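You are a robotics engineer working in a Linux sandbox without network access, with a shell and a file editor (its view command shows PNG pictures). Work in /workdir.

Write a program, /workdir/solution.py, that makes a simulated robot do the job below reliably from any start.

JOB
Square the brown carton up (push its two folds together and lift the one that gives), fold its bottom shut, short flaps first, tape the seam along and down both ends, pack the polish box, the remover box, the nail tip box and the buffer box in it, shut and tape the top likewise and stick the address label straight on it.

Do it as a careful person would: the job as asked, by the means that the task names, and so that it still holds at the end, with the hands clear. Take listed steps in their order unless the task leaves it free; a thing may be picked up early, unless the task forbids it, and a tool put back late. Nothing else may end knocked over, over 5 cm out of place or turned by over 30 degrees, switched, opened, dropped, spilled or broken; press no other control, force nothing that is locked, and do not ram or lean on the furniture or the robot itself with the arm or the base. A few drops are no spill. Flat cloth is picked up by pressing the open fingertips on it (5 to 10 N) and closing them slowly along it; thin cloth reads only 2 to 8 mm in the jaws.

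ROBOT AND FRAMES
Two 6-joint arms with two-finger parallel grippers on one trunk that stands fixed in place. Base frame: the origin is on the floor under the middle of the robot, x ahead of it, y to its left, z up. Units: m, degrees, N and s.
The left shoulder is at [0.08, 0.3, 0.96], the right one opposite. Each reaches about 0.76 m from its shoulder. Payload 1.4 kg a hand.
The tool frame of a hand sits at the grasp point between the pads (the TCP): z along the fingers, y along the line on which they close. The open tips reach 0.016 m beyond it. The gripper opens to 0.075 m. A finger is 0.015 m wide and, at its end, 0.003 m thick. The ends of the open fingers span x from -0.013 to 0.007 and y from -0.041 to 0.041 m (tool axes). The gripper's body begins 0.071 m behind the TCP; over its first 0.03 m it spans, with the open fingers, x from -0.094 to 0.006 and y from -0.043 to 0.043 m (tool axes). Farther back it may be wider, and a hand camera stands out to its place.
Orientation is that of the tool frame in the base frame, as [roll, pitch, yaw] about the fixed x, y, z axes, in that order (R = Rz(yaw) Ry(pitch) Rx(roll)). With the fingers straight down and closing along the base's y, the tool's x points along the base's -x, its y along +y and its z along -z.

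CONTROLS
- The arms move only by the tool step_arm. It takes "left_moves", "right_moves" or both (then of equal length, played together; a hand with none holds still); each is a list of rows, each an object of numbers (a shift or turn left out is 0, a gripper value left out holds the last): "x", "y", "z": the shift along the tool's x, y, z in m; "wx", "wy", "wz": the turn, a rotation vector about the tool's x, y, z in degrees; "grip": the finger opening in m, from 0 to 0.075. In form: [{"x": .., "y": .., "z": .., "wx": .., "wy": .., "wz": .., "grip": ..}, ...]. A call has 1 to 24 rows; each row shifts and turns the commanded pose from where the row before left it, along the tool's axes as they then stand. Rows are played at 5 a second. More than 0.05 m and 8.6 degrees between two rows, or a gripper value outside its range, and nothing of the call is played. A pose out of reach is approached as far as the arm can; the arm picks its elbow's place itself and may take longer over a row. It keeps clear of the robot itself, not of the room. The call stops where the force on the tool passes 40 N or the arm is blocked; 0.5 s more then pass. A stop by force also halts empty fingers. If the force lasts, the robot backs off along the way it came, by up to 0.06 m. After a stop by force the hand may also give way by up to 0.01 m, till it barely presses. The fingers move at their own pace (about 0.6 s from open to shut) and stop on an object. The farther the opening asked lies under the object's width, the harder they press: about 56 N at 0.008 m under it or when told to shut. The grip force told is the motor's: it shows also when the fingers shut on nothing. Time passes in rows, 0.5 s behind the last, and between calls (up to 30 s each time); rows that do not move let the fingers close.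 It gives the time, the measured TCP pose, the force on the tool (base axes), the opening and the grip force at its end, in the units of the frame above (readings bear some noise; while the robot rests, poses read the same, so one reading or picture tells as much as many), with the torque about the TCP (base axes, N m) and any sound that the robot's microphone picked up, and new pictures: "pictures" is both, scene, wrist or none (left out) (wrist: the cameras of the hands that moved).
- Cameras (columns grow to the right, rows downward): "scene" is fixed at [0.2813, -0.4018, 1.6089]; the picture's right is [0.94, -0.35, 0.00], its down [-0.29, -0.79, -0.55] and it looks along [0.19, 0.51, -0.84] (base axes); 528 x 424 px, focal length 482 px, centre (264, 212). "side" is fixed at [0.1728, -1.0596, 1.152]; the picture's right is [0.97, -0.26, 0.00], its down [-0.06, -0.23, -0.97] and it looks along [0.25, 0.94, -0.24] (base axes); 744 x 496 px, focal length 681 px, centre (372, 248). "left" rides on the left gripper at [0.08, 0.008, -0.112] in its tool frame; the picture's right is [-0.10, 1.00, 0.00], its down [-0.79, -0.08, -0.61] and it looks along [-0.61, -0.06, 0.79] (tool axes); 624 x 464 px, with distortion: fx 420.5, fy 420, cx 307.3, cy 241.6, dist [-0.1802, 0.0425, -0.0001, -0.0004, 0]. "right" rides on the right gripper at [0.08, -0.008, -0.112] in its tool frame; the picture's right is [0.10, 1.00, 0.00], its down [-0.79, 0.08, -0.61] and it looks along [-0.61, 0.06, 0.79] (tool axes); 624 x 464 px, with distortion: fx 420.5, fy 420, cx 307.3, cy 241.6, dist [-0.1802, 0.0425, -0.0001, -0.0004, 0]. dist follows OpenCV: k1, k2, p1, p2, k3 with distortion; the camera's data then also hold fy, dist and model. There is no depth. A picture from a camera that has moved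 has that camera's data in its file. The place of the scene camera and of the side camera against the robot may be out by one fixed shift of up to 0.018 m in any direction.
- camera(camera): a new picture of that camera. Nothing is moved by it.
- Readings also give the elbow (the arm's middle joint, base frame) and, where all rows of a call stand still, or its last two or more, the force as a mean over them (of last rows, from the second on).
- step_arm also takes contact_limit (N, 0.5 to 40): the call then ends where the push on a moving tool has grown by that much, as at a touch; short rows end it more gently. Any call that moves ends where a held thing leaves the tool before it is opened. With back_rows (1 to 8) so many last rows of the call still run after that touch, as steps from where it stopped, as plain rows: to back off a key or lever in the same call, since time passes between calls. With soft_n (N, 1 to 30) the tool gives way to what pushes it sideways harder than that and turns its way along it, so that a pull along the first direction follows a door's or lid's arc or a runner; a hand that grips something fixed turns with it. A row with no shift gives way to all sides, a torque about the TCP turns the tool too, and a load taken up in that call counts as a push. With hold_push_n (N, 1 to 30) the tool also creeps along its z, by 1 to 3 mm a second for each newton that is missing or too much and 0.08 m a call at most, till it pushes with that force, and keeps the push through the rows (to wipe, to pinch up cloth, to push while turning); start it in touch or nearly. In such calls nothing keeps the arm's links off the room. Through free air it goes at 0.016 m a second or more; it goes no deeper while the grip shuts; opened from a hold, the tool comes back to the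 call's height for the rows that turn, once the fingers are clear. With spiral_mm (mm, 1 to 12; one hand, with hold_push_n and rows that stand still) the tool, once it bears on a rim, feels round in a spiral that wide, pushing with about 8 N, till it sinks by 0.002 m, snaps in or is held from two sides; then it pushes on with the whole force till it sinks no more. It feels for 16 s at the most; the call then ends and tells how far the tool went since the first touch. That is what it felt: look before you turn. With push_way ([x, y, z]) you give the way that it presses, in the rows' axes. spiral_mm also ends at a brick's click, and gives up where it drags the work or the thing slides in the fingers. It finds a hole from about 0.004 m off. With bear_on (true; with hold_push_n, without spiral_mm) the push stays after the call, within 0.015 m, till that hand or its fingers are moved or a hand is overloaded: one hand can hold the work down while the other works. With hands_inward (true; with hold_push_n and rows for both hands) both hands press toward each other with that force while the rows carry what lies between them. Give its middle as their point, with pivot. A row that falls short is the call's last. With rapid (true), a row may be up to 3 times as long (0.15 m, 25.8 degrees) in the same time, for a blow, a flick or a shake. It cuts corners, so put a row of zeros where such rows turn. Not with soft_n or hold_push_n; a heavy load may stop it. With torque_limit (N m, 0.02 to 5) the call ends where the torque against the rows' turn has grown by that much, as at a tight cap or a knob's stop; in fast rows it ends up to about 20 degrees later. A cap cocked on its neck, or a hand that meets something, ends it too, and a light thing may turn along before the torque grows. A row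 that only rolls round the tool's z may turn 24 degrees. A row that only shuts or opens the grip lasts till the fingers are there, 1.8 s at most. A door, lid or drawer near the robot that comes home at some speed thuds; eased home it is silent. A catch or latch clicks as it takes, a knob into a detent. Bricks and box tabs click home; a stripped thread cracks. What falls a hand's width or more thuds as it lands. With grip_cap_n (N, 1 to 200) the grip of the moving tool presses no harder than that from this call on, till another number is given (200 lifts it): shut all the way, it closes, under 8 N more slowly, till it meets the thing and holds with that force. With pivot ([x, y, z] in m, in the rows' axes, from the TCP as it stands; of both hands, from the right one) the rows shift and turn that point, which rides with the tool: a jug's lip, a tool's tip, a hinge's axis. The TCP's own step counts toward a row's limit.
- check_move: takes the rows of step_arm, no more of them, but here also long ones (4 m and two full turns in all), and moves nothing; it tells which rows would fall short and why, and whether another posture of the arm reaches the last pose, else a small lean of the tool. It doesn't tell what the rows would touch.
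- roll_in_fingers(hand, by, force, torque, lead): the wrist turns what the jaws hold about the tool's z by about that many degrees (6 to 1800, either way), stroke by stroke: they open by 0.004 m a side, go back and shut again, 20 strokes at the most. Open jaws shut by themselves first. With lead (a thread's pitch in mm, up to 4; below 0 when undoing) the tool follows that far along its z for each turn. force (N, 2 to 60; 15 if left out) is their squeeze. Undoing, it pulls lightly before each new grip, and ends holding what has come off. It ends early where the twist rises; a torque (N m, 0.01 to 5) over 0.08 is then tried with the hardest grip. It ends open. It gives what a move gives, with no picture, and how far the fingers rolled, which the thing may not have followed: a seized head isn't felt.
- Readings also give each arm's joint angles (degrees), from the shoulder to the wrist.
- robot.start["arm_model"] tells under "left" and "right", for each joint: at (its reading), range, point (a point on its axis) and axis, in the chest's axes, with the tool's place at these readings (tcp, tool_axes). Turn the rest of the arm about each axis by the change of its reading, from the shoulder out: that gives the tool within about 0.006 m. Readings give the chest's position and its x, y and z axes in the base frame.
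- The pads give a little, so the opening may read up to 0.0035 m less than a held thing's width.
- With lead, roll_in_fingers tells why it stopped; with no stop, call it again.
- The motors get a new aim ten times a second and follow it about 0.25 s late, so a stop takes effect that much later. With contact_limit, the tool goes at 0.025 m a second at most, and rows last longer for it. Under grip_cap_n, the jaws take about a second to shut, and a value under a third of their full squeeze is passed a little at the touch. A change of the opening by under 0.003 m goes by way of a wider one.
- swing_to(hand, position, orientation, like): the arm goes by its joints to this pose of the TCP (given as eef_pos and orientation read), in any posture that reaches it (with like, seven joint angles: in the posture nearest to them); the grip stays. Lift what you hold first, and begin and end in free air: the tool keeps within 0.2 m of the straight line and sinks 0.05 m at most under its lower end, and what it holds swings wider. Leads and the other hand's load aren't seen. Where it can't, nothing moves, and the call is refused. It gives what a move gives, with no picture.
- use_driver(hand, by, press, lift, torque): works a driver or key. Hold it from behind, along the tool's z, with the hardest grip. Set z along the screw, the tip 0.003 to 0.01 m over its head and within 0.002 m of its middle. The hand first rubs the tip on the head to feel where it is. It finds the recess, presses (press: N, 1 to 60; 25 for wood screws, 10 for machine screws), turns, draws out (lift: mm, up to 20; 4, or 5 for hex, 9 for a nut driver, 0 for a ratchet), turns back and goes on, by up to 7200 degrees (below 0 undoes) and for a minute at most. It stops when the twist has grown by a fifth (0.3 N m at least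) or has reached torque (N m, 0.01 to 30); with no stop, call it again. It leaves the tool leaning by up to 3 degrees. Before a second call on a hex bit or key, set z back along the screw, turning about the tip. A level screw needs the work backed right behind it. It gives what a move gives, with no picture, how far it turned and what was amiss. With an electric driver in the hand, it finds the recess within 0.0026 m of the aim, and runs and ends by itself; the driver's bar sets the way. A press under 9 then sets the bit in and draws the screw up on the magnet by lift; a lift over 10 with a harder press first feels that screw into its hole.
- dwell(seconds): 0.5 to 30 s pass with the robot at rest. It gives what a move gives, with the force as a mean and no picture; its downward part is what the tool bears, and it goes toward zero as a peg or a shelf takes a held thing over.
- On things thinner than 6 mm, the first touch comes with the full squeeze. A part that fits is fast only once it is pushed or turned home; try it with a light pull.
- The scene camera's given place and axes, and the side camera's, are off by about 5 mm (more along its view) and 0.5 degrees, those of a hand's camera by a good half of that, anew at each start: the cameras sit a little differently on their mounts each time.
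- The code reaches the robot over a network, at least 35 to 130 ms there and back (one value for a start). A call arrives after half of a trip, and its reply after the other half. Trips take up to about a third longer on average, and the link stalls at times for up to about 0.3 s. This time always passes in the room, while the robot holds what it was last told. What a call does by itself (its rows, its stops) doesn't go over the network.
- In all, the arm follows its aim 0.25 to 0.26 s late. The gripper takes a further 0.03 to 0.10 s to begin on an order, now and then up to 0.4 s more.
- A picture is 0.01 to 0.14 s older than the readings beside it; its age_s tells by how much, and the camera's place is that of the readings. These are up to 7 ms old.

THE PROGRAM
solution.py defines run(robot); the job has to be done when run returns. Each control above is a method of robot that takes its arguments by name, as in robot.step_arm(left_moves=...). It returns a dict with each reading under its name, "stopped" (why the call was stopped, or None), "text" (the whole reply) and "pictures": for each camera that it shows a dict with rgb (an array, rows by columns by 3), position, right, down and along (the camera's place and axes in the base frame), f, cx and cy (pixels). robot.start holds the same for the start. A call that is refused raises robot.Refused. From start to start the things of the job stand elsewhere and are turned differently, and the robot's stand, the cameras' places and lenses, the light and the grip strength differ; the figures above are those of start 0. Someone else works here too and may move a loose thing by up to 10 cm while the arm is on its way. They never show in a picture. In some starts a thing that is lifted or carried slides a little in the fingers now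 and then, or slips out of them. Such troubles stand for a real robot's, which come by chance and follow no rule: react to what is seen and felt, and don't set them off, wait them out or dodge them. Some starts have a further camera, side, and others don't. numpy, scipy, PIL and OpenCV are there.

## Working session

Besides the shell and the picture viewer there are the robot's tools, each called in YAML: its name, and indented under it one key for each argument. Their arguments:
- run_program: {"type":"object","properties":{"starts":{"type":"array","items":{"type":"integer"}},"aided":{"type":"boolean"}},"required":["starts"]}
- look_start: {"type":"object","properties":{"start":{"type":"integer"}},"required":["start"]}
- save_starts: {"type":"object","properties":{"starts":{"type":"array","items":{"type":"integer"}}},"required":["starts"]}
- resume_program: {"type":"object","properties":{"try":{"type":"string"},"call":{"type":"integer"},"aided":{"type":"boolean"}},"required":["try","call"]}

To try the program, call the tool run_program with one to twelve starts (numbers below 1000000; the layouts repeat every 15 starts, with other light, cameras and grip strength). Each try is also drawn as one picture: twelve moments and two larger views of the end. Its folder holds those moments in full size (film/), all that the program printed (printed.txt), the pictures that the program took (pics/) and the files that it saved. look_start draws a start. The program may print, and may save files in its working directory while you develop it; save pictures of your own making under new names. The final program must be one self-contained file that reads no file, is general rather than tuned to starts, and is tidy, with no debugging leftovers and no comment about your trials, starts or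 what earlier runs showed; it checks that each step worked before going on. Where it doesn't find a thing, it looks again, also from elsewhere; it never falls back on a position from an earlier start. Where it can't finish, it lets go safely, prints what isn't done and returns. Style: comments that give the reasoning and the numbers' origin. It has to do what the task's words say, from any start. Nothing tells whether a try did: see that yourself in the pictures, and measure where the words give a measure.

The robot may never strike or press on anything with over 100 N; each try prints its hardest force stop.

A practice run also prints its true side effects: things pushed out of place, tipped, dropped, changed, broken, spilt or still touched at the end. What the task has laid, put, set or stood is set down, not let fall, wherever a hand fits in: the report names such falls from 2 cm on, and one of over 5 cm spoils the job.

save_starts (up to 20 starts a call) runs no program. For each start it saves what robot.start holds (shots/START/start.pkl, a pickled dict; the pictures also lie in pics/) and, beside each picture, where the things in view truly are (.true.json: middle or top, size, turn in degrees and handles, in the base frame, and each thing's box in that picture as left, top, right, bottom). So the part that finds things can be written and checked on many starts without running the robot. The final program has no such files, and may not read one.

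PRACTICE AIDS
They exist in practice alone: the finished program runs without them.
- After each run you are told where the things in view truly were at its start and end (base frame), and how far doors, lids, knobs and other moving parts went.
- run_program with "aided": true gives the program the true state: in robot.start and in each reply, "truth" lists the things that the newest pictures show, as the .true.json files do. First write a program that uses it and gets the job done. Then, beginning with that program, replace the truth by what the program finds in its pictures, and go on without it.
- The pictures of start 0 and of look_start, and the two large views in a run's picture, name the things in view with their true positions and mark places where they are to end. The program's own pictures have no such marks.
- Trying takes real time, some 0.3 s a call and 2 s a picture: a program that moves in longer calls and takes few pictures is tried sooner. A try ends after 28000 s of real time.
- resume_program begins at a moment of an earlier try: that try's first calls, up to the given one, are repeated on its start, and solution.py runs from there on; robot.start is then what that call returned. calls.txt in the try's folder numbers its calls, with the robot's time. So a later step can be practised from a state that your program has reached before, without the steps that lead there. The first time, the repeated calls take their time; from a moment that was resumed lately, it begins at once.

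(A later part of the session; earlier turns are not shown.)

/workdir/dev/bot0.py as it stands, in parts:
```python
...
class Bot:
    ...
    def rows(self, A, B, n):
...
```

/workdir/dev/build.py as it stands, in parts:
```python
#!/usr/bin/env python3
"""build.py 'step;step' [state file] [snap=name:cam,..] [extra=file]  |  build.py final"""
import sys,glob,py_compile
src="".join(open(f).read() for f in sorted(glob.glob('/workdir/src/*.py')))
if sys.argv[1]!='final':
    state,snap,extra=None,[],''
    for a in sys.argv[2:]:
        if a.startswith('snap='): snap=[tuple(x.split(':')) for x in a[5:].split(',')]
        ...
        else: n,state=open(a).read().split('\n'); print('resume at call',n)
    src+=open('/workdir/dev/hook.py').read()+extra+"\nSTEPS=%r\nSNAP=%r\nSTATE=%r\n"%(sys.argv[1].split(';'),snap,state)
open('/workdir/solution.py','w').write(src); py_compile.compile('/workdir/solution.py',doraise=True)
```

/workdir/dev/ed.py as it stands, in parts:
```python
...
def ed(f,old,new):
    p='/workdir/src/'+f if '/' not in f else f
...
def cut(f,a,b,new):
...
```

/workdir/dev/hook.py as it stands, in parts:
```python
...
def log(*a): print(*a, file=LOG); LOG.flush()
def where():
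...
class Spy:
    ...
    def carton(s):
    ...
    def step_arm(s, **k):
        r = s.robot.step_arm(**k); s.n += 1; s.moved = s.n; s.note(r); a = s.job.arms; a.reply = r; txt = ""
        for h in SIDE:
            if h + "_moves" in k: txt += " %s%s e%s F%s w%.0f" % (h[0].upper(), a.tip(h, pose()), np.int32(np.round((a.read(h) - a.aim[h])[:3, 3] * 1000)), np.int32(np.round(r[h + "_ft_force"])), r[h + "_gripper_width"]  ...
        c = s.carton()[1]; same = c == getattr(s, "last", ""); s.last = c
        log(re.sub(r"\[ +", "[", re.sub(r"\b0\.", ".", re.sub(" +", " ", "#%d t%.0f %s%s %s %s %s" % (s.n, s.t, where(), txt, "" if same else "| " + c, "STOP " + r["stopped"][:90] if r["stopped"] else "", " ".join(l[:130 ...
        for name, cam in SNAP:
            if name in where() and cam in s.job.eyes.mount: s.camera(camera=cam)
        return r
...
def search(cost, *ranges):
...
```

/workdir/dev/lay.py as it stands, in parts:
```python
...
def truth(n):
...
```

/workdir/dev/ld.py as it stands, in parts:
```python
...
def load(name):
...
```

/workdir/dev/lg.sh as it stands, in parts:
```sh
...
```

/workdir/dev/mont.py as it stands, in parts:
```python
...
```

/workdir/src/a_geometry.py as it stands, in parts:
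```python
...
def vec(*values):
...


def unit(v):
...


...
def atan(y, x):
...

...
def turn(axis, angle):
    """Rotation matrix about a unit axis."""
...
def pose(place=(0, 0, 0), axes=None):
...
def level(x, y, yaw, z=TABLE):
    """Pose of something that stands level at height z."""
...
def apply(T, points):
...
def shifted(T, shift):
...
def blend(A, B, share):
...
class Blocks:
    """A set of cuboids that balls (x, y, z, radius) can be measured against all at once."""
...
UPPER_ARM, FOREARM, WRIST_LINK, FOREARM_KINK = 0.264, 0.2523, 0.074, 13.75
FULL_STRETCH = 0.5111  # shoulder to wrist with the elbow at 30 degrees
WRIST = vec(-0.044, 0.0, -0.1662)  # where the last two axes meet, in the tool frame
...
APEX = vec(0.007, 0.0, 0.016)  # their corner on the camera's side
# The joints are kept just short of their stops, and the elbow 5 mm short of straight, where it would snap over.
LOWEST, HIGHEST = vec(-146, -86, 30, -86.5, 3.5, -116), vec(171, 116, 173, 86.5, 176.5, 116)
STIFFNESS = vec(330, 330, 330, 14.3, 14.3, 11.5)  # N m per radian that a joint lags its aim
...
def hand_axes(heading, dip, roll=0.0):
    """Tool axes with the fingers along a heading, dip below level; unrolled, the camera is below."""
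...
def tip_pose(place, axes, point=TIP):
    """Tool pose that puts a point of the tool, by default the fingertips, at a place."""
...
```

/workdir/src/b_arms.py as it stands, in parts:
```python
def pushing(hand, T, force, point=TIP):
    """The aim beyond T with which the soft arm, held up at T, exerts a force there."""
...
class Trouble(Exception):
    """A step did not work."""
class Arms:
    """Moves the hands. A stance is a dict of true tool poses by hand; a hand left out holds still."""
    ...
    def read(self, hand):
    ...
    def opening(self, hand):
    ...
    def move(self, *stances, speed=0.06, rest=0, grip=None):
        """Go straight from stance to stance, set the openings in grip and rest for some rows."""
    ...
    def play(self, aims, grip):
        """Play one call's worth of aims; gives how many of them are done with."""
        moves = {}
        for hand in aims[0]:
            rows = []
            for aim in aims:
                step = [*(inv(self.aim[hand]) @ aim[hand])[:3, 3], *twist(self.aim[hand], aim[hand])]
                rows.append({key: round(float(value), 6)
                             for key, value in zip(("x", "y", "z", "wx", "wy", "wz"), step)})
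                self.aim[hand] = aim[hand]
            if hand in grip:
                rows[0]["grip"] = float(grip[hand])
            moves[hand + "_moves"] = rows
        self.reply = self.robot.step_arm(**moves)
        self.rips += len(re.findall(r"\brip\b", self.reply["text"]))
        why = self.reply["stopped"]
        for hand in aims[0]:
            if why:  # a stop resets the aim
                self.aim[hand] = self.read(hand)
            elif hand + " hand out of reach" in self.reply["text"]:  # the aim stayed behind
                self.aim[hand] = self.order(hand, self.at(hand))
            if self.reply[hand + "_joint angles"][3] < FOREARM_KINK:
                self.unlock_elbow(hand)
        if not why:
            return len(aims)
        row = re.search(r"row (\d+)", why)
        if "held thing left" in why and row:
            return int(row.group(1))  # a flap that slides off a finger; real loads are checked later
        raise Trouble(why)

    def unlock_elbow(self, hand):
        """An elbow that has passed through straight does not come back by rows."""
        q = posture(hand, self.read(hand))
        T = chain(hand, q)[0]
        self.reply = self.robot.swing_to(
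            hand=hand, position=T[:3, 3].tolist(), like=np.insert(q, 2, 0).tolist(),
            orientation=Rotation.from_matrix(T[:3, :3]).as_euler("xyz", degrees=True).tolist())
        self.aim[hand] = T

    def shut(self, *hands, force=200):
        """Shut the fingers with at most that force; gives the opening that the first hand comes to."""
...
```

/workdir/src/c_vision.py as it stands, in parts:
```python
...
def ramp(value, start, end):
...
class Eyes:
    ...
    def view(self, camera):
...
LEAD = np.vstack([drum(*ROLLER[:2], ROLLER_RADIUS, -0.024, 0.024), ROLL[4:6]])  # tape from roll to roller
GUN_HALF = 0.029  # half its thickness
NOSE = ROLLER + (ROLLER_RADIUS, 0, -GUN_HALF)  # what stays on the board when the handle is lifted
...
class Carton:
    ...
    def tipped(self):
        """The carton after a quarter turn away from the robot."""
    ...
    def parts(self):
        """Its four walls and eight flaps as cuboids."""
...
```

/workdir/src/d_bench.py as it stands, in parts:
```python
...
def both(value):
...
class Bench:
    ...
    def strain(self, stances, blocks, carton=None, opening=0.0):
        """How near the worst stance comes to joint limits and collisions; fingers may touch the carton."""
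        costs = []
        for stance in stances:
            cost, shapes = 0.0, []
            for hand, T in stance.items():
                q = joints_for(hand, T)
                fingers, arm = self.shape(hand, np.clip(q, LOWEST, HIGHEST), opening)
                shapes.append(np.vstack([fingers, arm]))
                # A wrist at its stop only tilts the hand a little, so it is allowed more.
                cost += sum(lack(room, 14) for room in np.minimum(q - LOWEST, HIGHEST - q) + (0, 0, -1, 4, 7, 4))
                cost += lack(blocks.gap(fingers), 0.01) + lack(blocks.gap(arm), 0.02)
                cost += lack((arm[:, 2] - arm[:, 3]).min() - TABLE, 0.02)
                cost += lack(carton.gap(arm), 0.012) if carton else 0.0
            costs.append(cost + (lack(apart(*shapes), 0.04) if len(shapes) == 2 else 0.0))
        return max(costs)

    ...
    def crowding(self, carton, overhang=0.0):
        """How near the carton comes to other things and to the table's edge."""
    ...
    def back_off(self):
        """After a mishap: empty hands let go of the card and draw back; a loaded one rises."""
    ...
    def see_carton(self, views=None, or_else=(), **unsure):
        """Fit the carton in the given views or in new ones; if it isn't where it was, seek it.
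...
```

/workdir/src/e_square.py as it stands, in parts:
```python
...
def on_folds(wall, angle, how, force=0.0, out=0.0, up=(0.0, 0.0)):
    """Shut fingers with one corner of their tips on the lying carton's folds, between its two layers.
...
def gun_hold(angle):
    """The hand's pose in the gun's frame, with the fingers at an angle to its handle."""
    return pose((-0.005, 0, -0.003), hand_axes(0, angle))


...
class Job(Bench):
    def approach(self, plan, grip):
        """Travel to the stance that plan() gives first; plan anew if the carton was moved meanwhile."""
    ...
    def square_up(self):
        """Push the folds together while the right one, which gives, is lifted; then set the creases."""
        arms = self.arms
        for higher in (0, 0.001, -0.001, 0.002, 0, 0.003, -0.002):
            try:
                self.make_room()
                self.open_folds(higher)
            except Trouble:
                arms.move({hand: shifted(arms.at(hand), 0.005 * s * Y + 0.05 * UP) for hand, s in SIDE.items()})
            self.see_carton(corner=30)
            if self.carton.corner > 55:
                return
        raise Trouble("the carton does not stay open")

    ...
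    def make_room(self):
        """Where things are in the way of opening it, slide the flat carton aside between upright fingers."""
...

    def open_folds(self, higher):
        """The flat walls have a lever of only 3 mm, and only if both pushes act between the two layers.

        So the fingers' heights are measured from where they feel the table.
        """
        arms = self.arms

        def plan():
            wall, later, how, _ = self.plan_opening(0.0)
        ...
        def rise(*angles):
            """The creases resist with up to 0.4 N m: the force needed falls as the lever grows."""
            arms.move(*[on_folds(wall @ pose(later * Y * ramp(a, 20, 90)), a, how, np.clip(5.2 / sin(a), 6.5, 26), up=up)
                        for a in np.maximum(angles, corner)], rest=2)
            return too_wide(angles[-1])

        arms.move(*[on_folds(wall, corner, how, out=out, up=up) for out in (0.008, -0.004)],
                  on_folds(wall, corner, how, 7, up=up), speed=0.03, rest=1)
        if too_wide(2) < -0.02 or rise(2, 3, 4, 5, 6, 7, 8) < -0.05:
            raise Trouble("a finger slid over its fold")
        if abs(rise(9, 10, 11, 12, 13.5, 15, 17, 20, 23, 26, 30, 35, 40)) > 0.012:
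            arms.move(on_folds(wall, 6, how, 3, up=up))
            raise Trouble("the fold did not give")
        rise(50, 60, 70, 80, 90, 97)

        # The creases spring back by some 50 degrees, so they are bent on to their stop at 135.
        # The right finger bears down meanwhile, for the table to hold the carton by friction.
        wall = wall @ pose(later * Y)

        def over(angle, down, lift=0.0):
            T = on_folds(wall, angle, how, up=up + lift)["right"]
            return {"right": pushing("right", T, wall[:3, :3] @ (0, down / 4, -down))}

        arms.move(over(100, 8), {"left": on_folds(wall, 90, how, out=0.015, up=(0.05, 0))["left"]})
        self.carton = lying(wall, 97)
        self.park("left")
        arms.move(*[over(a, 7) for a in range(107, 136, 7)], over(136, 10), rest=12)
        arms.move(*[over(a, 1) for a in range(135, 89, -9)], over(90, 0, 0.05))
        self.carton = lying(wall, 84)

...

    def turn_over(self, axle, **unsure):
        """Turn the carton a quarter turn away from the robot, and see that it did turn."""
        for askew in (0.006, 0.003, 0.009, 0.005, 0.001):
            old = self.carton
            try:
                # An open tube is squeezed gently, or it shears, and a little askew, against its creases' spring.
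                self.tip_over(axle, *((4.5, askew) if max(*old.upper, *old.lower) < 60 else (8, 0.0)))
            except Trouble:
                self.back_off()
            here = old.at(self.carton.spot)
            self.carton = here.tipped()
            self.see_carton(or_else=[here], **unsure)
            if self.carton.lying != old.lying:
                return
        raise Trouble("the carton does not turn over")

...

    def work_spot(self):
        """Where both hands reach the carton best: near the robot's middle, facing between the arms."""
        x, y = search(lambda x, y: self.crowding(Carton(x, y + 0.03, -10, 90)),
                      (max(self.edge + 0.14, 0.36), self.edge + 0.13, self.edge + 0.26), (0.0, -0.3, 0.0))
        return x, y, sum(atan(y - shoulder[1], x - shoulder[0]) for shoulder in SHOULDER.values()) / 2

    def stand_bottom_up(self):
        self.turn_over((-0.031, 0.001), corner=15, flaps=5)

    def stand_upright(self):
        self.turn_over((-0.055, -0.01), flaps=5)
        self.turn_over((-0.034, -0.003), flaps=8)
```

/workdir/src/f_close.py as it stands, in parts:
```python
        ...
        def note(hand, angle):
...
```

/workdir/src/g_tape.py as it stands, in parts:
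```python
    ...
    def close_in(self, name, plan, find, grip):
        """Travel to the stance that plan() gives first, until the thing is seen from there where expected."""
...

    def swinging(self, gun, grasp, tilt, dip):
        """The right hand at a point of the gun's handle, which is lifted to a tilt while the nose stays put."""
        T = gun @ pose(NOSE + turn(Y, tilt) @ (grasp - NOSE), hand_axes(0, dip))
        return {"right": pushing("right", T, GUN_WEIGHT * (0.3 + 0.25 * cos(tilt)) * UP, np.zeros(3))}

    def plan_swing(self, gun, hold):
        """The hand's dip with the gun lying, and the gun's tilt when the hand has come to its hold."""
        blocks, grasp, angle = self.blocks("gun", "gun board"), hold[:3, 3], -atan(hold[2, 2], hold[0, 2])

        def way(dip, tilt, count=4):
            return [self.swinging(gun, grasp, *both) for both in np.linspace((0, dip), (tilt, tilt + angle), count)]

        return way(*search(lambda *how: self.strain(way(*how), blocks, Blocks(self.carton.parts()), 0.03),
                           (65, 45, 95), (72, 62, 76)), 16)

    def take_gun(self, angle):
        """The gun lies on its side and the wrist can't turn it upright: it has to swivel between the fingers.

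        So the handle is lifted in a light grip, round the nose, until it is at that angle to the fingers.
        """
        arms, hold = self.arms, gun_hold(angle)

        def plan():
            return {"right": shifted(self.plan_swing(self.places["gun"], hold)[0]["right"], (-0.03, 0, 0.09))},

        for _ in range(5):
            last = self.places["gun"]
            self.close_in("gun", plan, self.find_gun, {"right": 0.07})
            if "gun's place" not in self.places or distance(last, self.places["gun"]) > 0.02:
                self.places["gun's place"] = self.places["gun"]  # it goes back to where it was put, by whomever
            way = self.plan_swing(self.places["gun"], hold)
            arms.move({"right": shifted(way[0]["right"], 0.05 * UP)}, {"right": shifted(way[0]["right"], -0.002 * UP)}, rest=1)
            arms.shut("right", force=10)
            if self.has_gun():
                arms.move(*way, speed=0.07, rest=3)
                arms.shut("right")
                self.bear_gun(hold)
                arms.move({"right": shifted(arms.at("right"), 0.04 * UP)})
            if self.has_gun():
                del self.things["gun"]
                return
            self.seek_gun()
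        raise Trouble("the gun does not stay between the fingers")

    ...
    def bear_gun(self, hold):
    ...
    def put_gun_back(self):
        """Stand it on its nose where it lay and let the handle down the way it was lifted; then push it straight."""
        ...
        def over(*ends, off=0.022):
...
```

```bash
cd /workdir; dev/lg.sh 067_start11 '== tape_seam' 60 170 2 | grep -v -e look_at -e follow | cut -c1-170
```

```text
== tape_seam (call 194)
 fit44 fit_carton:870 card m1.00 .394 -.046 -11.3 2.1 .1 true C[ .394 -.041 .864] y-10 p90 w87 B90
 fit45 seek:994 red m1.00 .338 -.480 -1.0 true ([.34, -.472, .775], .0)
 fit46 seek:994 red m1.00 .340 -.481 179.1 true ([.34, -.472, .775], .0)
#202 take_gun:1538 R[.339 -.48 .757] w70 | C[.394 -.04 .864] y-10 p90 w88 B90 
#203 take_gun:1539 R[.339 -.48 .757] w22 
#204 take_gun:1541 R[.467 -.48 .948] e[-13 5 -19] F[-1 0 -4] w22 
#205 take_gun:1541 R[.539 -.48 .975] e[-11 5 -22] w22 
#206 take_gun:1542 R[.539 -.48 .975] e[-11 5 -22] F[0 0 -5] w22 
#207 take_gun:1544 R[.538 -.477 1.012] e[-8 4 -23] F[-1 0 -6] w22 
 fit47 measure_hold:1630 tape m0.00 .034 -8.4 true (None, None)
 fit48 measure_hold:1630 tape m0.00 .052 -1.0 true (None, None)
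#214 roll:1651 R[.371 -.187 1.121] e[-11 2 -26] F[0 1 -4] w22 
 roller off [-12 11 4] true [218 1 1] 
#215 roll:1651 R[.368 -.202 1.084] e[-13 1 -24] F[-1 0 -5] w22 
 roller off [-24 -19 -31] true [208 -28 -46] 
#216 roll:1659 R[.373 -.188 1.124] e[-9 1 -26] w22 
#217 roll:1651 R[.379 -.191 1.12 ] e[-10 0 -27] F[-1 0 -4] w22 
 roller off [-11 10 3] true [220 0 0] 
#218 roll:1651 R[.376 -.202 1.085] e[-12 2 -23] F[1 0 -4] w22 
 roller off [-24 -18 -30] true [208 -27 -46] 
#219 roll:1659 R[.374 -.187 1.124] e[-8 1 -26] F[1 0 -4] w22 
#220 roll:1651 R[.366 -.186 1.123] e[-8 1 -25] w22 
 roller off [-8 12 6] true [224 1 6] 
#221 roll:1651 R[.359 -.2 1.084] e[-11 1 -24] w22 | C[.393 -.04 .864] y-10 p90 w88 B90 
 roller off [-24 -20 -31] true [207 -26 -44] 
#222 roll:1659 R[.372 -.187 1.124] e[-10 1 -26] F[-2 0 -6] w22 
#223 roll:1651 R[.388 -.19 1.12 ] e[-11 2 -27] F[-1 0 -5] w22 
 roller off [-12 12 4] true [219 2 0] 
#224 roll:1651 R[.386 -.206 1.085] e[-11 1 -23] F[1 0 -4] w22 
 roller off [-21 -18 -30] true [209 -28 -45] 
#225 roll:1659 R[.373 -.188 1.124] e[-9 0 -27] F[0 0 -4] w22 
#226 roll:1651 R[.357 -.184 1.123] e[-8 1 -25] w22 
 roller off [-7 12 6] true [225 3 7] 
#227 roll:1651 R[.35 -.199 1.084] e[-11 1 -24] F[0 0 -4] w22 
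 roller off [-25 -21 -32] true [207 -29 -46] 
#228 roll:1659 R[.371 -.187 1.122] e[-10 2 -28] F[0 -1 -6] w22 
TROUBLE roll:1663 no tape comes onto the seam
ent call last):
<run_path>.Trouble: no tape comes onto the seam
```

```bash
cd /workdir; ls runs/067_start11/film; python3 dev/mont.py v/a.png 2 0.9 runs/067_start11/fit045.jpg runs/067_start11/fit046.jpg $(ls runs/067_start11/film/* | tail -2)
```

```text
00_0s.png
01_25s.png
02_63s.png
03_84s.png
04_114s.png
05_149s.png
06_183s.png
07_235s.png
08_277s.png
09_321s.png
10_415s.png
11_443s.png
```

View /workdir/v/a.png

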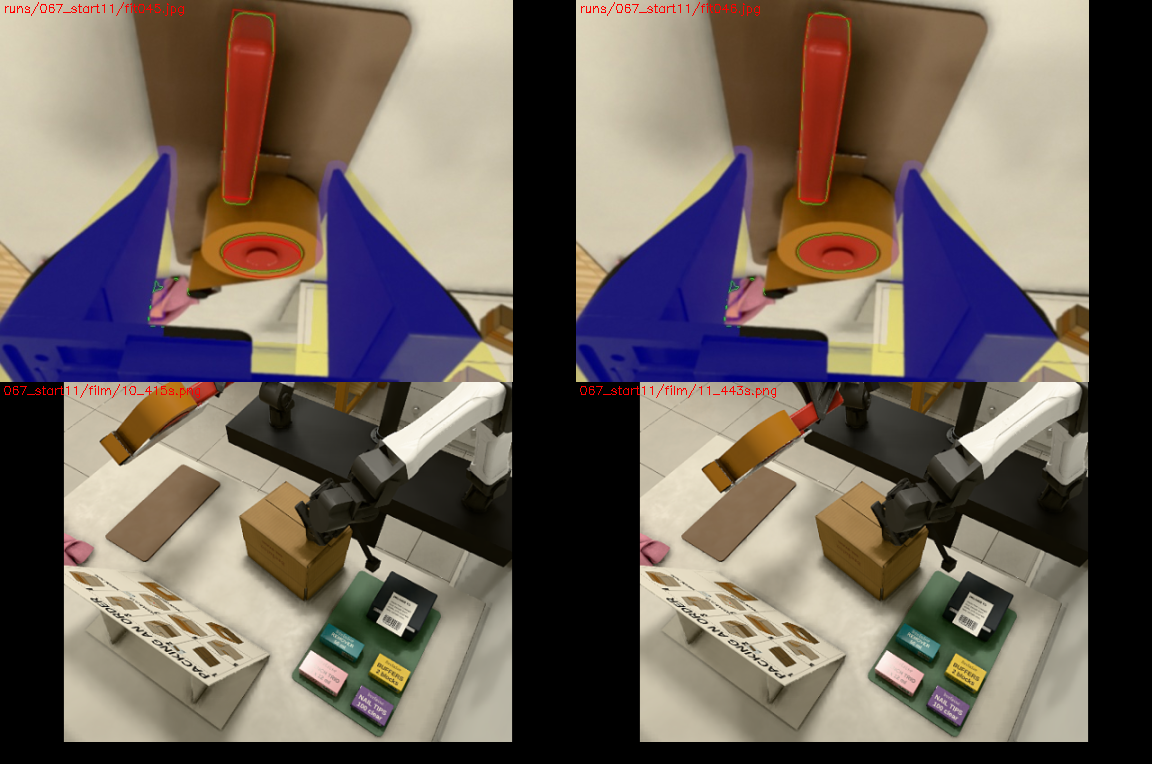

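```bash
cd /workdir; cat src/a_geometry.py src/b_arms.py > solution.py; cat >> solution.py <<'E'

def run(robot):
    np.set_printoptions(precision=3, suppress=True, linewidth=200)
    a=Arms(robot); r=robot.start
    def show(r):
        g=[t for t in r.get("truth",[]) if t["name"]=="red tape gun"]
        d=vec(*g[0]["centre"])-g[0]["handles"][0] if g else X
        print(r["right_grasp_force"], r["right_gripper_width"], r["right_ft_force"], "tilt %.0f"%atan(-d[2],d[0]))
    show(r)
    for f in (10,9,8,7,6,5,4,3):
        a.shut("right",force=f); show(a.reply)
E
```

```text
(no output)
```

resume_program:
  try: "067_start11"
  call: 205
  aided: true

```text
start 11: the program ran to its end; ended at 419 s after 8 calls; force stops 0; side effects: order gun is still touched; order back bottom is still touched; order front bottom is still touched; picture: runs/069_start11/film.png
truly, at the start (base frame, m): brown carton middle [0.425, -0.09, 0.742], turned -90.0 degrees; polish box middle [0.625, 0.177, 0.763], turned 89.0 degrees; brown carton inside top [0.382, -0.09, 0.818], turned -90.0 degrees; remover box middle [0.542, 0.179, 0.765], turned 89.0 degrees; nail tip box middle [0.629, 0.3, 0.757], turned 89.0 degrees; buffer box middle [0.546, 0.302, 0.759], turned 89.0 degrees; address label middle [0.434, 0.257, 0.821], turned 89.0 degrees; brown carton left bottom flap middle [0.342, -0.06, 0.748], turned to 0.0 degrees (shut 90.0, open 0.0); brown carton front bottom flap middle [0.338, -0.09, 0.742], turned to 0.0 degrees (shut 90.0, open 0.0); brown carton left wall middle [0.425, -0.06, 0.748], turned to 2.0 degrees (shut 90.0, open 0.0); brown carton back bottom flap middle [0.338, -0.24, 0.751], turned to 0.0 degrees (shut 90.0, open 0.0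); label feeder middle [0.396, 0.258, 0.783], turned 89.0 degrees; brown carton back wall middle [0.425, -0.24, 0.751], turned to 178.0 degrees (shut 90.0, open 0.0); brown carton right bottom flap middle [0.342, -0.27, 0.744], turned to -0.0 degrees (shut 90.0, open 0.0); brown carton right wall middle [0.425, -0.27, 0.744], turned to 2.0 degrees (shut 90.0, open 0.0); brown carton left top flap middle [0.507, -0.06, 0.748], turned to 0.0 degrees (shut 90.0, open 0.0)
truly, at the end (base frame, m): brown carton middle [0.318, -0.024, 0.864], turned -100.0 degrees; polish box middle [0.625, 0.177, 0.763], turned 89.0 degrees; brown carton inside top [0.394, -0.037, 0.906], turned -100.0 degrees; remover box middle [0.542, 0.179, 0.765], turned 89.0 degrees; nail tip box middle [0.629, 0.3, 0.757], turned 89.0 degrees; buffer box middle [0.546, 0.302, 0.759], turned 89.0 degrees; address label middle [0.434, 0.257, 0.821], turned 89.0 degrees; brown carton left bottom flap middle [0.404, 0.027, 0.908], turned to 90.0 degrees (shut 90.0, open 0.0); brown carton front bottom flap middle [0.356, -0.031, 0.912], turned to 90.3 degrees (shut 90.0, open 0.0); brown carton left wall middle [0.412, 0.065, 0.864], turned to 87.5 degrees (shut 90.0, open 0.0); brown carton back bottom flap middle [0.431, -0.05, 0.912], turned to 90.3 degrees (shut 90.0, open 0.0); red tape gun middle [0.578, -0.45, 0.895], turned 2.0 degrees; brown carton back wall middle [0.468, -0.057, 0.864], turned to 92.5 degrees (shut 90.0, open 0.0); brown carton right bottom flap middle [0.383, -0.108, 0.908], turned to 90.0 degrees (shut 90.0, open 0.0); brown carton left top flap middle [0.412, 0.065, 0.781], turned to -0.1 degrees (shut 90.0, open 0.0); brown carton front top flap middle [0.319, -0.024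, 0.778], turned to 1.1 degrees (shut 90.0, open 0.0)
truly, parts that move: brown carton left bottom flap turns from 90 (shut) to 0 (open) degrees: 0 at the start, -2.9 to 98.6 on the way, 90 at the end; brown carton front bottom flap turns from 90 (shut) to 0 (open) degrees: 0 at the start, -0.7 to 90.3 on the way, 90.3 at the end; brown carton left wall turns from 90 (shut) to 0 (open) degrees: 2 at the start, 2 to 135 on the way, 87.5 at the end; brown carton back bottom flap turns from 90 (shut) to 0 (open) degrees: 0 at the start, -2 to 90.3 on the way, 90.3 at the end; brown carton back wall turns from 90 (shut) to 0 (open) degrees: 178 at the start, 45 to 178 on the way, 92.5 at the end; brown carton right bottom flap turns from 90 (shut) to 0 (open) degrees: -0 at the start, -1.5 to 101.9 on the way, 90 at the end; brown carton right wall turns from 90 (shut) to 0 (open) degrees: 2 at the start, 2 to 135 on the way, 87.4 at the end; brown carton left top flap turns from 90 (shut) to 0 (open) degrees: 0 at the start, -0.3 to 0.6 on the way, -0.1 at the end
11.5 0.022 [-0.1, 0.3, -2.7] tilt -15
12.3 0.022 [-0.3, 0.2, -3.1] tilt -15
12.2 0.022 [0.7, -0.3, -4.2] tilt -15
12.2 0.022 [0.0, 0.3, -2.8] tilt -15
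6.5 0.022 [-0.1, -0.5, -3.0] tilt 68
6.3 0.022 [-0.5, 0.4, -4.3] tilt 68
6.3 0.022 [0.1, -0.2, -3.1] tilt 67
6.0 0.022 [0.4, -1.1, -3.0] tilt 68
6.4 0.022 [0.0, -0.3, -3.6] tilt 68
```

```bash
cd /workdir; grep -h -A1 -e 'measure_hold:.* tape m' runs/067_*/log.txt runs/065_*/log.txt | grep fit | awk '{print $4,$5,$6}' | tr '\n' ';'; echo; dev/lg.sh 067_start3 '^#205' 12 170 20 | grep -v -e look_at -e follow | cut -c1-130; grep -h -B3 "held thing" runs/065_start2/log.txt | cut -c1-120
```

```text
m0.57 -0.006 9.0;m0.93 -0.000 -1.2;m0.75 -0.007 4.8;m0.82 0.000 -0.4;m0.00 0.047 -4.4;m0.00 0.052 -1.4;m0.00 0.034 -8.4;m0.00 0.052 -1.0;m0.35 -0.000 6.9;m0.83 -0.001 -0.3;m0.39 0.002 8.8;m0.87 -0.006 -0.4;m0.39 0.006 9.5;m0.82 -0.011 -0.4;m0.43 0.004 8.8;m0.79 -0.010 -0.0;m0.55 -0.003 9.6;m0.88 -0.007 0.0;m0.45 0.002 10.5;m0.89 -0.009 -0.1;m0.61 -0.005 7.8;m0.87 -0.002 0.1;m0.67 0.000 0.7;m0.85 0.001 0.1;m0.56 0.005 11.1;m0.93 -0.014 -1.3;m0.54 -0.006 9.9;m0.88 -0.007 -0.3;m0.00 0.037 1.6;m0.00 -0.001 12.3;m0.58 -0.017 11.1;m0.88 -0.003 -0.2;m0.56 -0.003 9.9;m0.84 -0.007 -0.3;m0.84 -0.006 9.6;m0.84 -0.002 -0.7;m0.87 -0.006 8.0;m0.83 -0.000 -0.9;m0.67 -0.012 7.9;m0.80 -0.003 -0.2;
#205 put_gun_back:1575 R[.449 -.46 .991] e[-5 0 -18] w22 
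#206 put_gun_back:1577 R[.445 -.458 .983] e[-3 -1 -13] F[1 0 -4] w22 
#207 put_gun_back:1578 R[.444 -.458 .983] e[-4 -1 -13] F[0 0 -4] w22 
#208 put_gun_back:1579 R[.319 -.472 .912] e[57 -3 83] w17 STOP stopped in row 17 (right hand): the held thing left the tool; the c
#209 put_gun_back:1579 R[.229 -.468 .752] 
#210 put_gun_back:1580 R[.229 -.468 .752] 
#211 seek_gun:1558 R[.23 -.469 .752] w50 
#212 seek_gun:1559 R[.2 -.468 .841] w70 
   search plan_swing:1506<take_gun:1521 65 72 cost 0.00 0.0s
#223 t430 take_gun:1522<lay_tape:1666 R[.418 -.496 .757] e[-2 -1 -1] F[-1 0 1] w70 
#224 t435 take_gun:1523<lay_tape:1666 R[.419 -.496 .756] e[-2 -1 -2] F[0 0 1] w22 
#225 t438 take_gun:1528<lay_tape:1666 R[.44 -.498 .835] e[-112 3 -129] F[-2 0 1] w4 STOP stopped in row 10 (right hand):
```

```bash
cd /workdir; dev/lg.sh 067_start3 '^#212' 30 170 20 | grep -v -e look_at -e follow | cut -c1-130; ls runs/067_start3/ | grep view | tail -9 | tr '\n' ' '; python3 - <<'E'
exec(open('/workdir/dev/ld.py').read())
fs=sorted(glob.glob('/workdir/runs/067_start3/view2*_right.pkl'))
fs=[f for f in fs if int(f.split('view')[1][:3])>=213][:2]
ims=[cv2.resize(load(f).rgb[...,::-1],None,fx=.7,fy=.7) for f in fs]
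cv2.imwrite('/workdir/v/b.png',np.hstack(ims))
E
python3 dev/mont.py v/a.png 2 0.9 v/b.png $(ls runs/067_start3/film/* | tail -1)
```

```text
#212 seek_gun:1559 R[.2 -.468 .841] w70 
 fit41 seek:994 red m0.87 .384 -.361 -93.1 true ([.394, -.353, .773], -99.0)
 fit42 seek:994 red m0.83 .384 -.347 90.3 true ([.394, -.353, .773], -99.0)
 fit43 seek:994 red m0.70 .385 -.367 -78.9 true ([.394, -.353, .773], -99.0)
 fit44 seek:994 red m0.99 .385 -.368 97.2 true ([.394, -.353, .773], -99.0)
#229 put_gun_back:1588 R[.387 -.37 .758] w70 
#230 put_gun_back:1589 R[.387 -.37 .757] w34 
#231 put_gun_back:1590 R[.247 -.48 .774] e[27 -13 -2] F[3 -1 4] w34 
#232 put_gun_back:1590 R[.248 -.489 .764] e[35 -18 13] F[-9 3 20] w34 STOP stopped in row 5 (right hand): the force on the tool pa
TROUBLE put_gun_back:1590 stopped in row 5 (right hand): the force on the tool passed its limit at 51 N (the readings are from
()
<run_path>.Trouble: stopped in row 5 (right hand): the force on the tool passed its limit at 51 N (the readings are from after the
view160_left.pkl view181_left.pkl view182_scene.pkl view213_right.pkl view216_right.pkl view218_right.pkl view221_right.pkl view224_right.pkl view226_right.pkl 
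```

View /workdir/v/a.png

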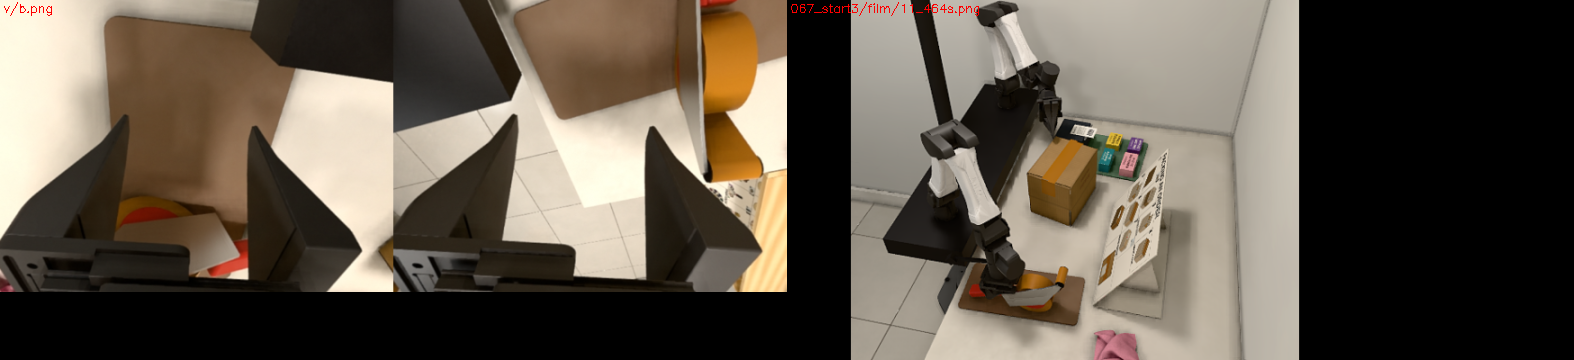

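```bash
cd /workdir; cat > dev/e19.py <<'E'

def probe(job):
    a=job.arms; a.reply=SPY.start; a.aim={h:a.read(h) for h in SIDE}; SPY.note(SPY.start)
    def show(tag):
        g=SPY.truth["red tape gun"]; T=inv(a.at("right")); h=apply(T,g["handles"][0]); c=apply(T,g["centre"]); d=unit((c-h)*(1,0,1))
        print(tag,"F%.1f w%.4f"%(a.reply["right_grasp_force"],a.opening("right")),"along %.3f across %.3f y %.3f angle %.0f"%(-h@d,-h@np.cross(d,Y),h[1],atan(d[0],d[2])), np.round(a.reply["right_ft_force"]))
    show("start")
    home=job.places["gun"]; way=job.plan_swing(home@pose(.018*X),gun_hold(-45))
    a.aim["right"]=shifted(a.read("right"),(.004,.001,.013))
    for i,st in enumerate(way[::-1]):
        a.move(st,speed=.07); show(i)
E
dev/build.py 'probe(job)' runs/067_start3/state_shut_flaps.txt extra=dev/e19.py
```

```text
resume at call 141
```

resume_program:
  try: "067_start3"
  call: 207
  aided: true

```text
start 3: the program ran to its end; ended at 423 s after 16 calls; force stops 0; side effects: order gun is still touched; picture: runs/070_start3/film.png
truly, at the start (base frame, m): brown carton middle [0.328, -0.053, 0.742], turned -78.0 degrees; polish box middle [0.563, 0.154, 0.763], turned 85.0 degrees; brown carton inside top [0.287, -0.062, 0.818], turned -78.0 degrees; remover box middle [0.48, 0.161, 0.765], turned 85.0 degrees; nail tip box middle [0.573, 0.276, 0.757], turned 85.0 degrees; buffer box middle [0.491, 0.283, 0.759], turned 85.0 degrees; address label middle [0.377, 0.245, 0.821], turned 85.0 degrees; label feeder middle [0.339, 0.248, 0.783], turned 85.0 degrees; brown carton left wall middle [0.322, -0.024, 0.748], turned to 2.0 degrees (shut 90.0, open 0.0); brown carton back wall middle [0.36, -0.2, 0.751], turned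 to 178.0 degrees (shut 90.0, open 0.0); brown carton front bottom flap middle [0.244, -0.071, 0.742], turned to 0.0 degrees (shut 90.0, open 0.0); brown carton left bottom flap middle [0.241, -0.041, 0.748], turned to 0.0 degrees (shut 90.0, open 0.0); brown carton back bottom flap middle [0.275, -0.218, 0.751], turned to 0.0 degrees (shut 90.0, open 0.0); green work board middle [0.443, 0.219, 0.743], turned 85.0 degrees; brown carton front top flap middle [0.413, -0.035, 0.742], turned to 0.0 degrees (shut 90.0, open 0.0); brown carton left top flap middle [0.402, -0.006, 0.748], turned to 0.0 degrees (shut 90.0, open 0.0)
truly, at the end (base frame, m): brown carton middle [0.291, -0.028, 0.864], turned -102.0 degrees; polish box middle [0.563, 0.154, 0.763], turned 85.0 degrees; brown carton inside top [0.366, -0.044, 0.906], turned -102.0 degrees; remover box middle [0.48, 0.161, 0.765], turned 85.0 degrees; nail tip box middle [0.573, 0.276, 0.757], turned 85.0 degrees; buffer box middle [0.491, 0.283, 0.759], turned 85.0 degrees; address label middle [0.377, 0.245, 0.821], turned 85.0 degrees; brown carton left bottom flap middle [0.379, 0.02, 0.908], turned to 89.9 degrees (shut 90.0, open 0.0); brown carton front bottom flap middle [0.329, -0.036, 0.912], turned to 90.2 degrees (shut 90.0, open 0.0); brown work board middle [0.337, -0.45, 0.743], turned -88.0 degrees; brown carton left wall middle [0.389, 0.057, 0.864], turned to 87.4 degrees (shut 90.0, open 0.0); brown carton back bottom flap middle [0.403, -0.059, 0.912], turned to 90.1 degrees (shut 90.0, open 0.0); brown carton right bottom flap middle [0.352, -0.115, 0.908], turned to 89.9 degrees (shut 90.0, open 0.0); red tape gun middle [0.412, -0.414, 0.794], turned -98.0 degrees; brown carton front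 top flap middle [0.291, -0.028, 0.778], turned to 0.2 degrees (shut 90.0, open 0.0); brown carton left top flap middle [0.389, 0.057, 0.782], turned to 0.0 degrees (shut 90.0, open 0.0)
truly, parts that move: brown carton left wall turns from 90 (shut) to 0 (open) degrees: 2 at the start, 2 to 135 on the way, 87.4 at the end; brown carton back wall turns from 90 (shut) to 0 (open) degrees: 178 at the start, 45 to 178 on the way, 92.6 at the end; brown carton front bottom flap turns from 90 (shut) to 0 (open) degrees: 0 at the start, -1.3 to 90.3 on the way, 90.2 at the end; brown carton left bottom flap turns from 90 (shut) to 0 (open) degrees: 0 at the start, -2.5 to 98.9 on the way, 89.9 at the end; brown carton back bottom flap turns from 90 (shut) to 0 (open) degrees: 0 at the start, -1.3 to 90.3 on the way, 90.1 at the end; brown carton front top flap turns from 90 (shut) to 0 (open) degrees: 0 at the start, -0.3 to 1.3 on the way, 0.2 at the end; brown carton left top flap turns from 90 (shut) to 0 (open) degrees: 0 at the start, 0 to 0 on the way, 0 at the end; brown carton right bottom flap turns from 90 (shut) to 0 (open) degrees: -0 at the start, -0.1 to 100.2 on the way, 89.9 at the end
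start F12.3 w0.0217 along -0.001 across -0.027 y 0.001 angle 63 [-0. -1. -3.]
0 F11.9 w0.0217 along -0.000 across -0.027 y 0.002 angle 63 [-2.  0. -3.]
1 F12.0 w0.0217 along 0.001 across -0.029 y 0.004 angle 63 [ 2. -0. -0.]
2 F12.5 w0.0218 along 0.001 across -0.029 y 0.004 angle 59 [1. 0. 2.]
3 F13.1 w0.0224 along 0.002 across -0.030 y 0.004 angle 57 [2. 1. 4.]
4 F13.2 w0.0229 along 0.002 across -0.030 y 0.003 angle 53 [1. 1. 4.]
5 F13.1 w0.0235 along 0.004 across -0.032 y 0.001 angle 50 [1. 2. 8.]
6 F0.1 w0.0144 along 0.180 across -0.067 y 0.160 angle 165 [ 2. -1.  0.]
7 F0.1 w0.0000 along 0.202 across -0.007 y 0.141 angle 169 [-0.  0. -1.]
8 F0.2 w0.0000 along 0.201 across 0.015 y 0.140 angle 164 [-0. -1. -0.]
9 F0.0 w0.0000 along 0.198 across 0.038 y 0.140 angle 160 [-1.  0.  0.]
10 F0.1 w0.0000 along 0.191 across 0.061 y 0.139 angle 156 [ 0. -0.  0.]
11 F0.0 w0.0000 along 0.184 across 0.083 y 0.140 angle 152 [-1.  0.  0.]
12 F0.1 w0.0000 along 0.176 across 0.102 y 0.139 angle 146 [-1.  1.  0.]
13 F0.0 w0.0000 along 0.168 across 0.119 y 0.138 angle 141 [-1.  1.  1.]
14 F0.0 w0.0000 along 0.155 across 0.138 y 0.138 angle 137 [-1.  0.  0.]
15 F0.0 w0.0000 along 0.138 across 0.155 y 0.137 angle 133 [ 0. -1.  1.]
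C[ 0.366 -0.048  0.864] y-12 p90 r0 w87 bB90 fB90 lB90 rB90 fT0 lT0
```

```bash
cd /workdir; cat dev/ed.py; cp -r src src_067; python3 - <<'E'
exec(open('/workdir/dev/ed.py').read())
ed('a_','''FULL_STRETCH = 0.5111  # shoulder to wrist with the elbow at 30 degrees''','''FULL_STRETCH = 0.5057  # shoulder to wrist with the elbow at 37 degrees''')
ed('a_','''# The joints are kept just short of their stops, and the elbow 5 mm short of straight, where it would snap over.
LOWEST, HIGHEST = vec(-146, -86, 30,''','''# The joints are kept just short of their stops, and the elbow 0.01 short of straight:
# any nearer, its friction reads as a large force, and it may snap over.
LOWEST, HIGHEST = vec(-146, -86, 37,''')
ed('d_','(0, 0, -1, 4, 7, 4)','(0, 0, 3, 4, 7, 4)')
ed('b_','''[3] < FOREARM_KINK:''','''[3] < LOWEST[2] - 12:''')
ed('b_','''"""An elbow that has passed through straight does not come back by rows."""''','''"""An elbow that has come straight does not come back by rows."""''')

# gun held by the fingertips
ed('e_','''    return pose((-0.005, 0, -0.003), hand_axes(0, angle))''','''    return tip_pose(GRASP, hand_axes(0, angle))''')
ed('c_','''GUN_HALF = 0.029''','''GRASP = vec(0.0, 0.0, -0.005)  # where the fingertips hold it, and what it swivels about
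GUN_HALF = 0.029''')
cut('g_','    def swinging(','    def take_gun(','''    def plan_swing(self, gun, hold):
        """The right hand's way as it lifts the handle round the nose, and turns itself, till it has that hold."""
        blocks, angle = self.blocks("gun", "gun board"), -atan(hold[2, 2], hold[0, 2])

        def swinging(tilt, dip):
            T = gun @ tip_pose(NOSE + turn(Y, tilt) @ (apply(hold, TIP) - NOSE), hand_axes(0, dip))
            return {"right": pushing("right", T, GUN_WEIGHT * (0.3 + 0.25 * cos(tilt)) * UP)}

        def way(dip, tilt, count=4):
            return [swinging(*both) for both in np.linspace((0, dip), (tilt, tilt + angle), count)]

        return way(*search(lambda *how: self.strain(way(*how), blocks, Blocks(self.carton.parts()), 0.03),
                           (65, 45, 95), (72, 62, 76)), 16)

''')

# rigid clamp
cut('e_','    def turn_over(','    def work_spot(','''    def turn_over(self, **unsure):
        """Turn the carton a quarter turn away from the robot, and see that it did turn."""
        for attempt in range(5):
            old = self.carton
            try:
                self.tip_over(9 + 2 * attempt)
            except Trouble:
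                self.back_off()
            here = old.at(self.carton.spot)
            self.carton = here.tipped()
            self.see_carton(or_else=[here], **unsure)
            if self.carton.lying != old.lying:
                return
        raise Trouble("the carton does not turn over")

    def tip_over(self, squeeze):
        """Lift the carton between all four fingertips, which keeps it square, roll it over and set it down."""
        arms, blocks, new = self.arms, self.blocks(), self.carton.tipped()
        x, y, yaw = self.work_spot()

        def clamping(spot, z, roll, dips, force=0.0, out=0.0):
            """The open hands point at the middles of the end walls, and are rolled about the line between those."""
            stance = {}
            for (hand, s), dip in zip(SIDE.items(), dips):
                T = spot @ tip_pose((0, s * (END + out), z), turn(Y, roll) @ hand_axes(-90 * s, dip), HEEL)
                stance[hand] = pushing(hand, T, -s * force * spot[:3, 1], HEEL)
            return stance

        def plan():
            old, wide = self.carton, 0.012 + 0.05 * abs(cos(self.carton.corner))

            def cost(x, y, yaw, roll, *dips):
                spot = level(x, y, yaw)
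                return self.crowding(new.at(spot), 0.05 * new.lying) + self.strain(
                    [clamping(old.spot, before, roll, dips, out=out) for out in (0, wide)]
                    + [clamping(spot, highest, roll + 65, dips), clamping(spot, after, roll + 90, dips, out=0.012)],
                    blocks, opening=0.075)

            *place, roll, left, right = search(cost, (x + 0.04 * new.lying, x - 0.03, x + 0.1), (y, y - 0.1, y + 0.05),
                                               (yaw, yaw - 20, yaw + 20), (-45, -70, -25), (32, 15, 38), (32, 15, 38))
            return clamping(old.spot, before + 0.02, roll, (left, right), out=wide + 0.015), level(*place), roll, (left, right), wide

        # Heights of its middle: before, after, and such that no corner scrapes the table.
        before, after = (carton.frame[2, 3] - TABLE for carton in (self.carton, new))
        highest = math.hypot(max(before, BROAD), after)
        spot, roll, dips, wide = self.approach(plan, both(0.075))
        start = self.carton.spot
        arms.move(clamping(start, before, roll, dips, out=wide), clamping(start, before, roll, dips),
                  clamping(start, before, roll, dips, squeeze), speed=0.04, rest=3)
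        if abs(np.linalg.norm(apply(arms.at("left"), HEEL) - apply(arms.at("right"), HEEL)) - 2 * END + 0.005) > 0.013:
            raise Trouble("the carton is not between the fingers")
        self.carton = new.at(spot)
        arms.move(*[clamping(blend(start, spot, a / 90), before * cos(a) + after * sin(a) + 0.015, roll + a, dips, squeeze)
                    for a in range(0, 91, 5)], speed=0.1)
        arms.move(clamping(spot, after, roll + 90, dips, squeeze), speed=0.03, rest=2)
        arms.move(*[clamping(spot, after, roll + 90, dips, out=out) for out in (0, 0.025)], speed=0.04)

''')
cut('e_','    def stand_bottom_up(','        self.turn_over((-0.034','''    def stand_bottom_up(self):
        self.turn_over(corner=15, flaps=5)

    def stand_upright(self):
        self.turn_over(flaps=5)
''')
ed('e_','self.turn_over((-0.034, -0.003), flaps=8)','self.turn_over(flaps=8)')
ed('a_','''# The joints are kept''','''HEEL = vec(-0.008, 0.0, 0.016)  # their other corner
# The joints are kept''')

# stronger opening
ed('e_','''        for higher in (0, 0.001, -0.001, 0.002, 0, 0.003, -0.002):
            try:
                self.make_room()
                self.open_folds(higher)''','''        for attempt, higher in enumerate((0, 0.001, -0.001, 0.002, 0, 0.003, -0.002)):
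            try:
                self.make_room()
                self.open_folds(higher, min(6 + 1.5 * attempt, 9))''')
ed('e_','''    def open_folds(self, higher):''','''    def open_folds(self, higher, effort):''')
ed('e_','''            """The creases resist with up to 0.4 N m: the force needed falls as the lever grows."""
            arms.move(*[on_folds(wall @ pose(later * Y * ramp(a, 20, 90)), a, how, np.clip(5.2 / sin(a), 6.5, 26), up=up)''',
'''            """effort is the force that bends the creases with the walls upright; it grows as the lever shrinks."""
            arms.move(*[on_folds(wall @ pose(later * Y * ramp(a, 20, 90)), a, how, min(effort / sin(a), 16 + 2 * effort), up=up)''')
ed('e_','''        rise(50, 60, 70, 80, 90, 97)
''','''        effort += np.clip(rise(50, 60, 70, 80, 90) / 0.006 + 0.7, 0, 5)  # the two arms give 0.006 m per N
        rise(97)
''')
ed('e_','''arms.move(over(100, 8), {"left"''','''arms.move(over(100, 1.4 * effort), {"left"''')
ed('e_','''arms.move(*[over(a, 7) for a in range(107, 136, 7)], over(136, 10), rest=12)''','''arms.move(*[over(a, 1.1 * effort) for a in range(107, 136, 7)], over(136, 10), rest=12)''')
s=open('/workdir/dev/hook.py').read()
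s=s.replace('''        c = s.carton()[1]; same''','''        g = s.truth.get("red tape gun")
        if re.search("take_gun|put_gun|measure_hold", where()) and g and g["n"] == s.n and .015 < r["right_gripper_width"] < .03:
            T = inv(a.at("right") @ pose(TIP)); h = apply(T, g["handles"][0]); d = unit((apply(T, g["centre"]) - h) * (1, 0, 1))
            txt += " G(%.0f %.0f %.0f a%.0f)" % (-1000 * h @ d, -1000 * h[1], -1000 * h @ np.cross(d, Y), -atan(d[0], d[2]))
        c = s.carton()[1]; same''')
open('/workdir/dev/hook.py','w').write(s)
E
cat > dev/e19.py <<'E'

def probe(job, force):
    a=job.arms; hold=gun_hold(-56)
    def take_gun(self):
        self.close_in("gun", lambda: ({"right": shifted(self.plan_swing(self.places["gun"], hold)[0]["right"], (-0.03, 0, 0.09))},), self.find_gun, {"right": 0.07})
        self.places["gun's place"] = self.places["gun"]
        way = self.plan_swing(self.places["gun"], hold)
        a.move({"right": shifted(way[0]["right"], 0.05 * UP)}, {"right": shifted(way[0]["right"], -0.002 * UP)}, rest=1)
        a.shut("right", force=force); log("   grip", a.reply["right_grasp_force"])
        for i in range(1,16,5): a.move(*way[i:i+5], speed=0.07)
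        log("   grip", a.reply["right_grasp_force"])
        a.shut("right"); self.bear_gun(hold); a.move({"right": shifted(a.at("right"), 0.04 * UP)}); self.eyes.view("right"); del self.things["gun"]
    take_gun(job); job.put_gun_back()
E
dev/build.py 'survey;probe(job,7);square_up;stand_bottom_up' extra=dev/e19.py
```

```text
"""ed(file, old, new): exact single replacement; cut(file, a, b, new): replace from a up to (not including) b"""
def ed(f,old,new):
    p='/workdir/src/'+f if '/' not in f else f
    import glob; p=glob.glob(p+'*')[0]; s=open(p).read(); assert s.count(old)==1,(f,old[:60],s.count(old)); open(p,'w').write(s.replace(old,new))
def cut(f,a,b,new):
    p='/workdir/src/'+f if '/' not in f else f
    import glob; p=glob.glob(p+'*')[0]; s=open(p).read(); assert s.count(a)==1,(f,a[:60],s.count(a)); i=s.index(a); j=s.index(b,i+1) if b else len(s); open(p,'w').write(s[:i]+new+s[j:])
```

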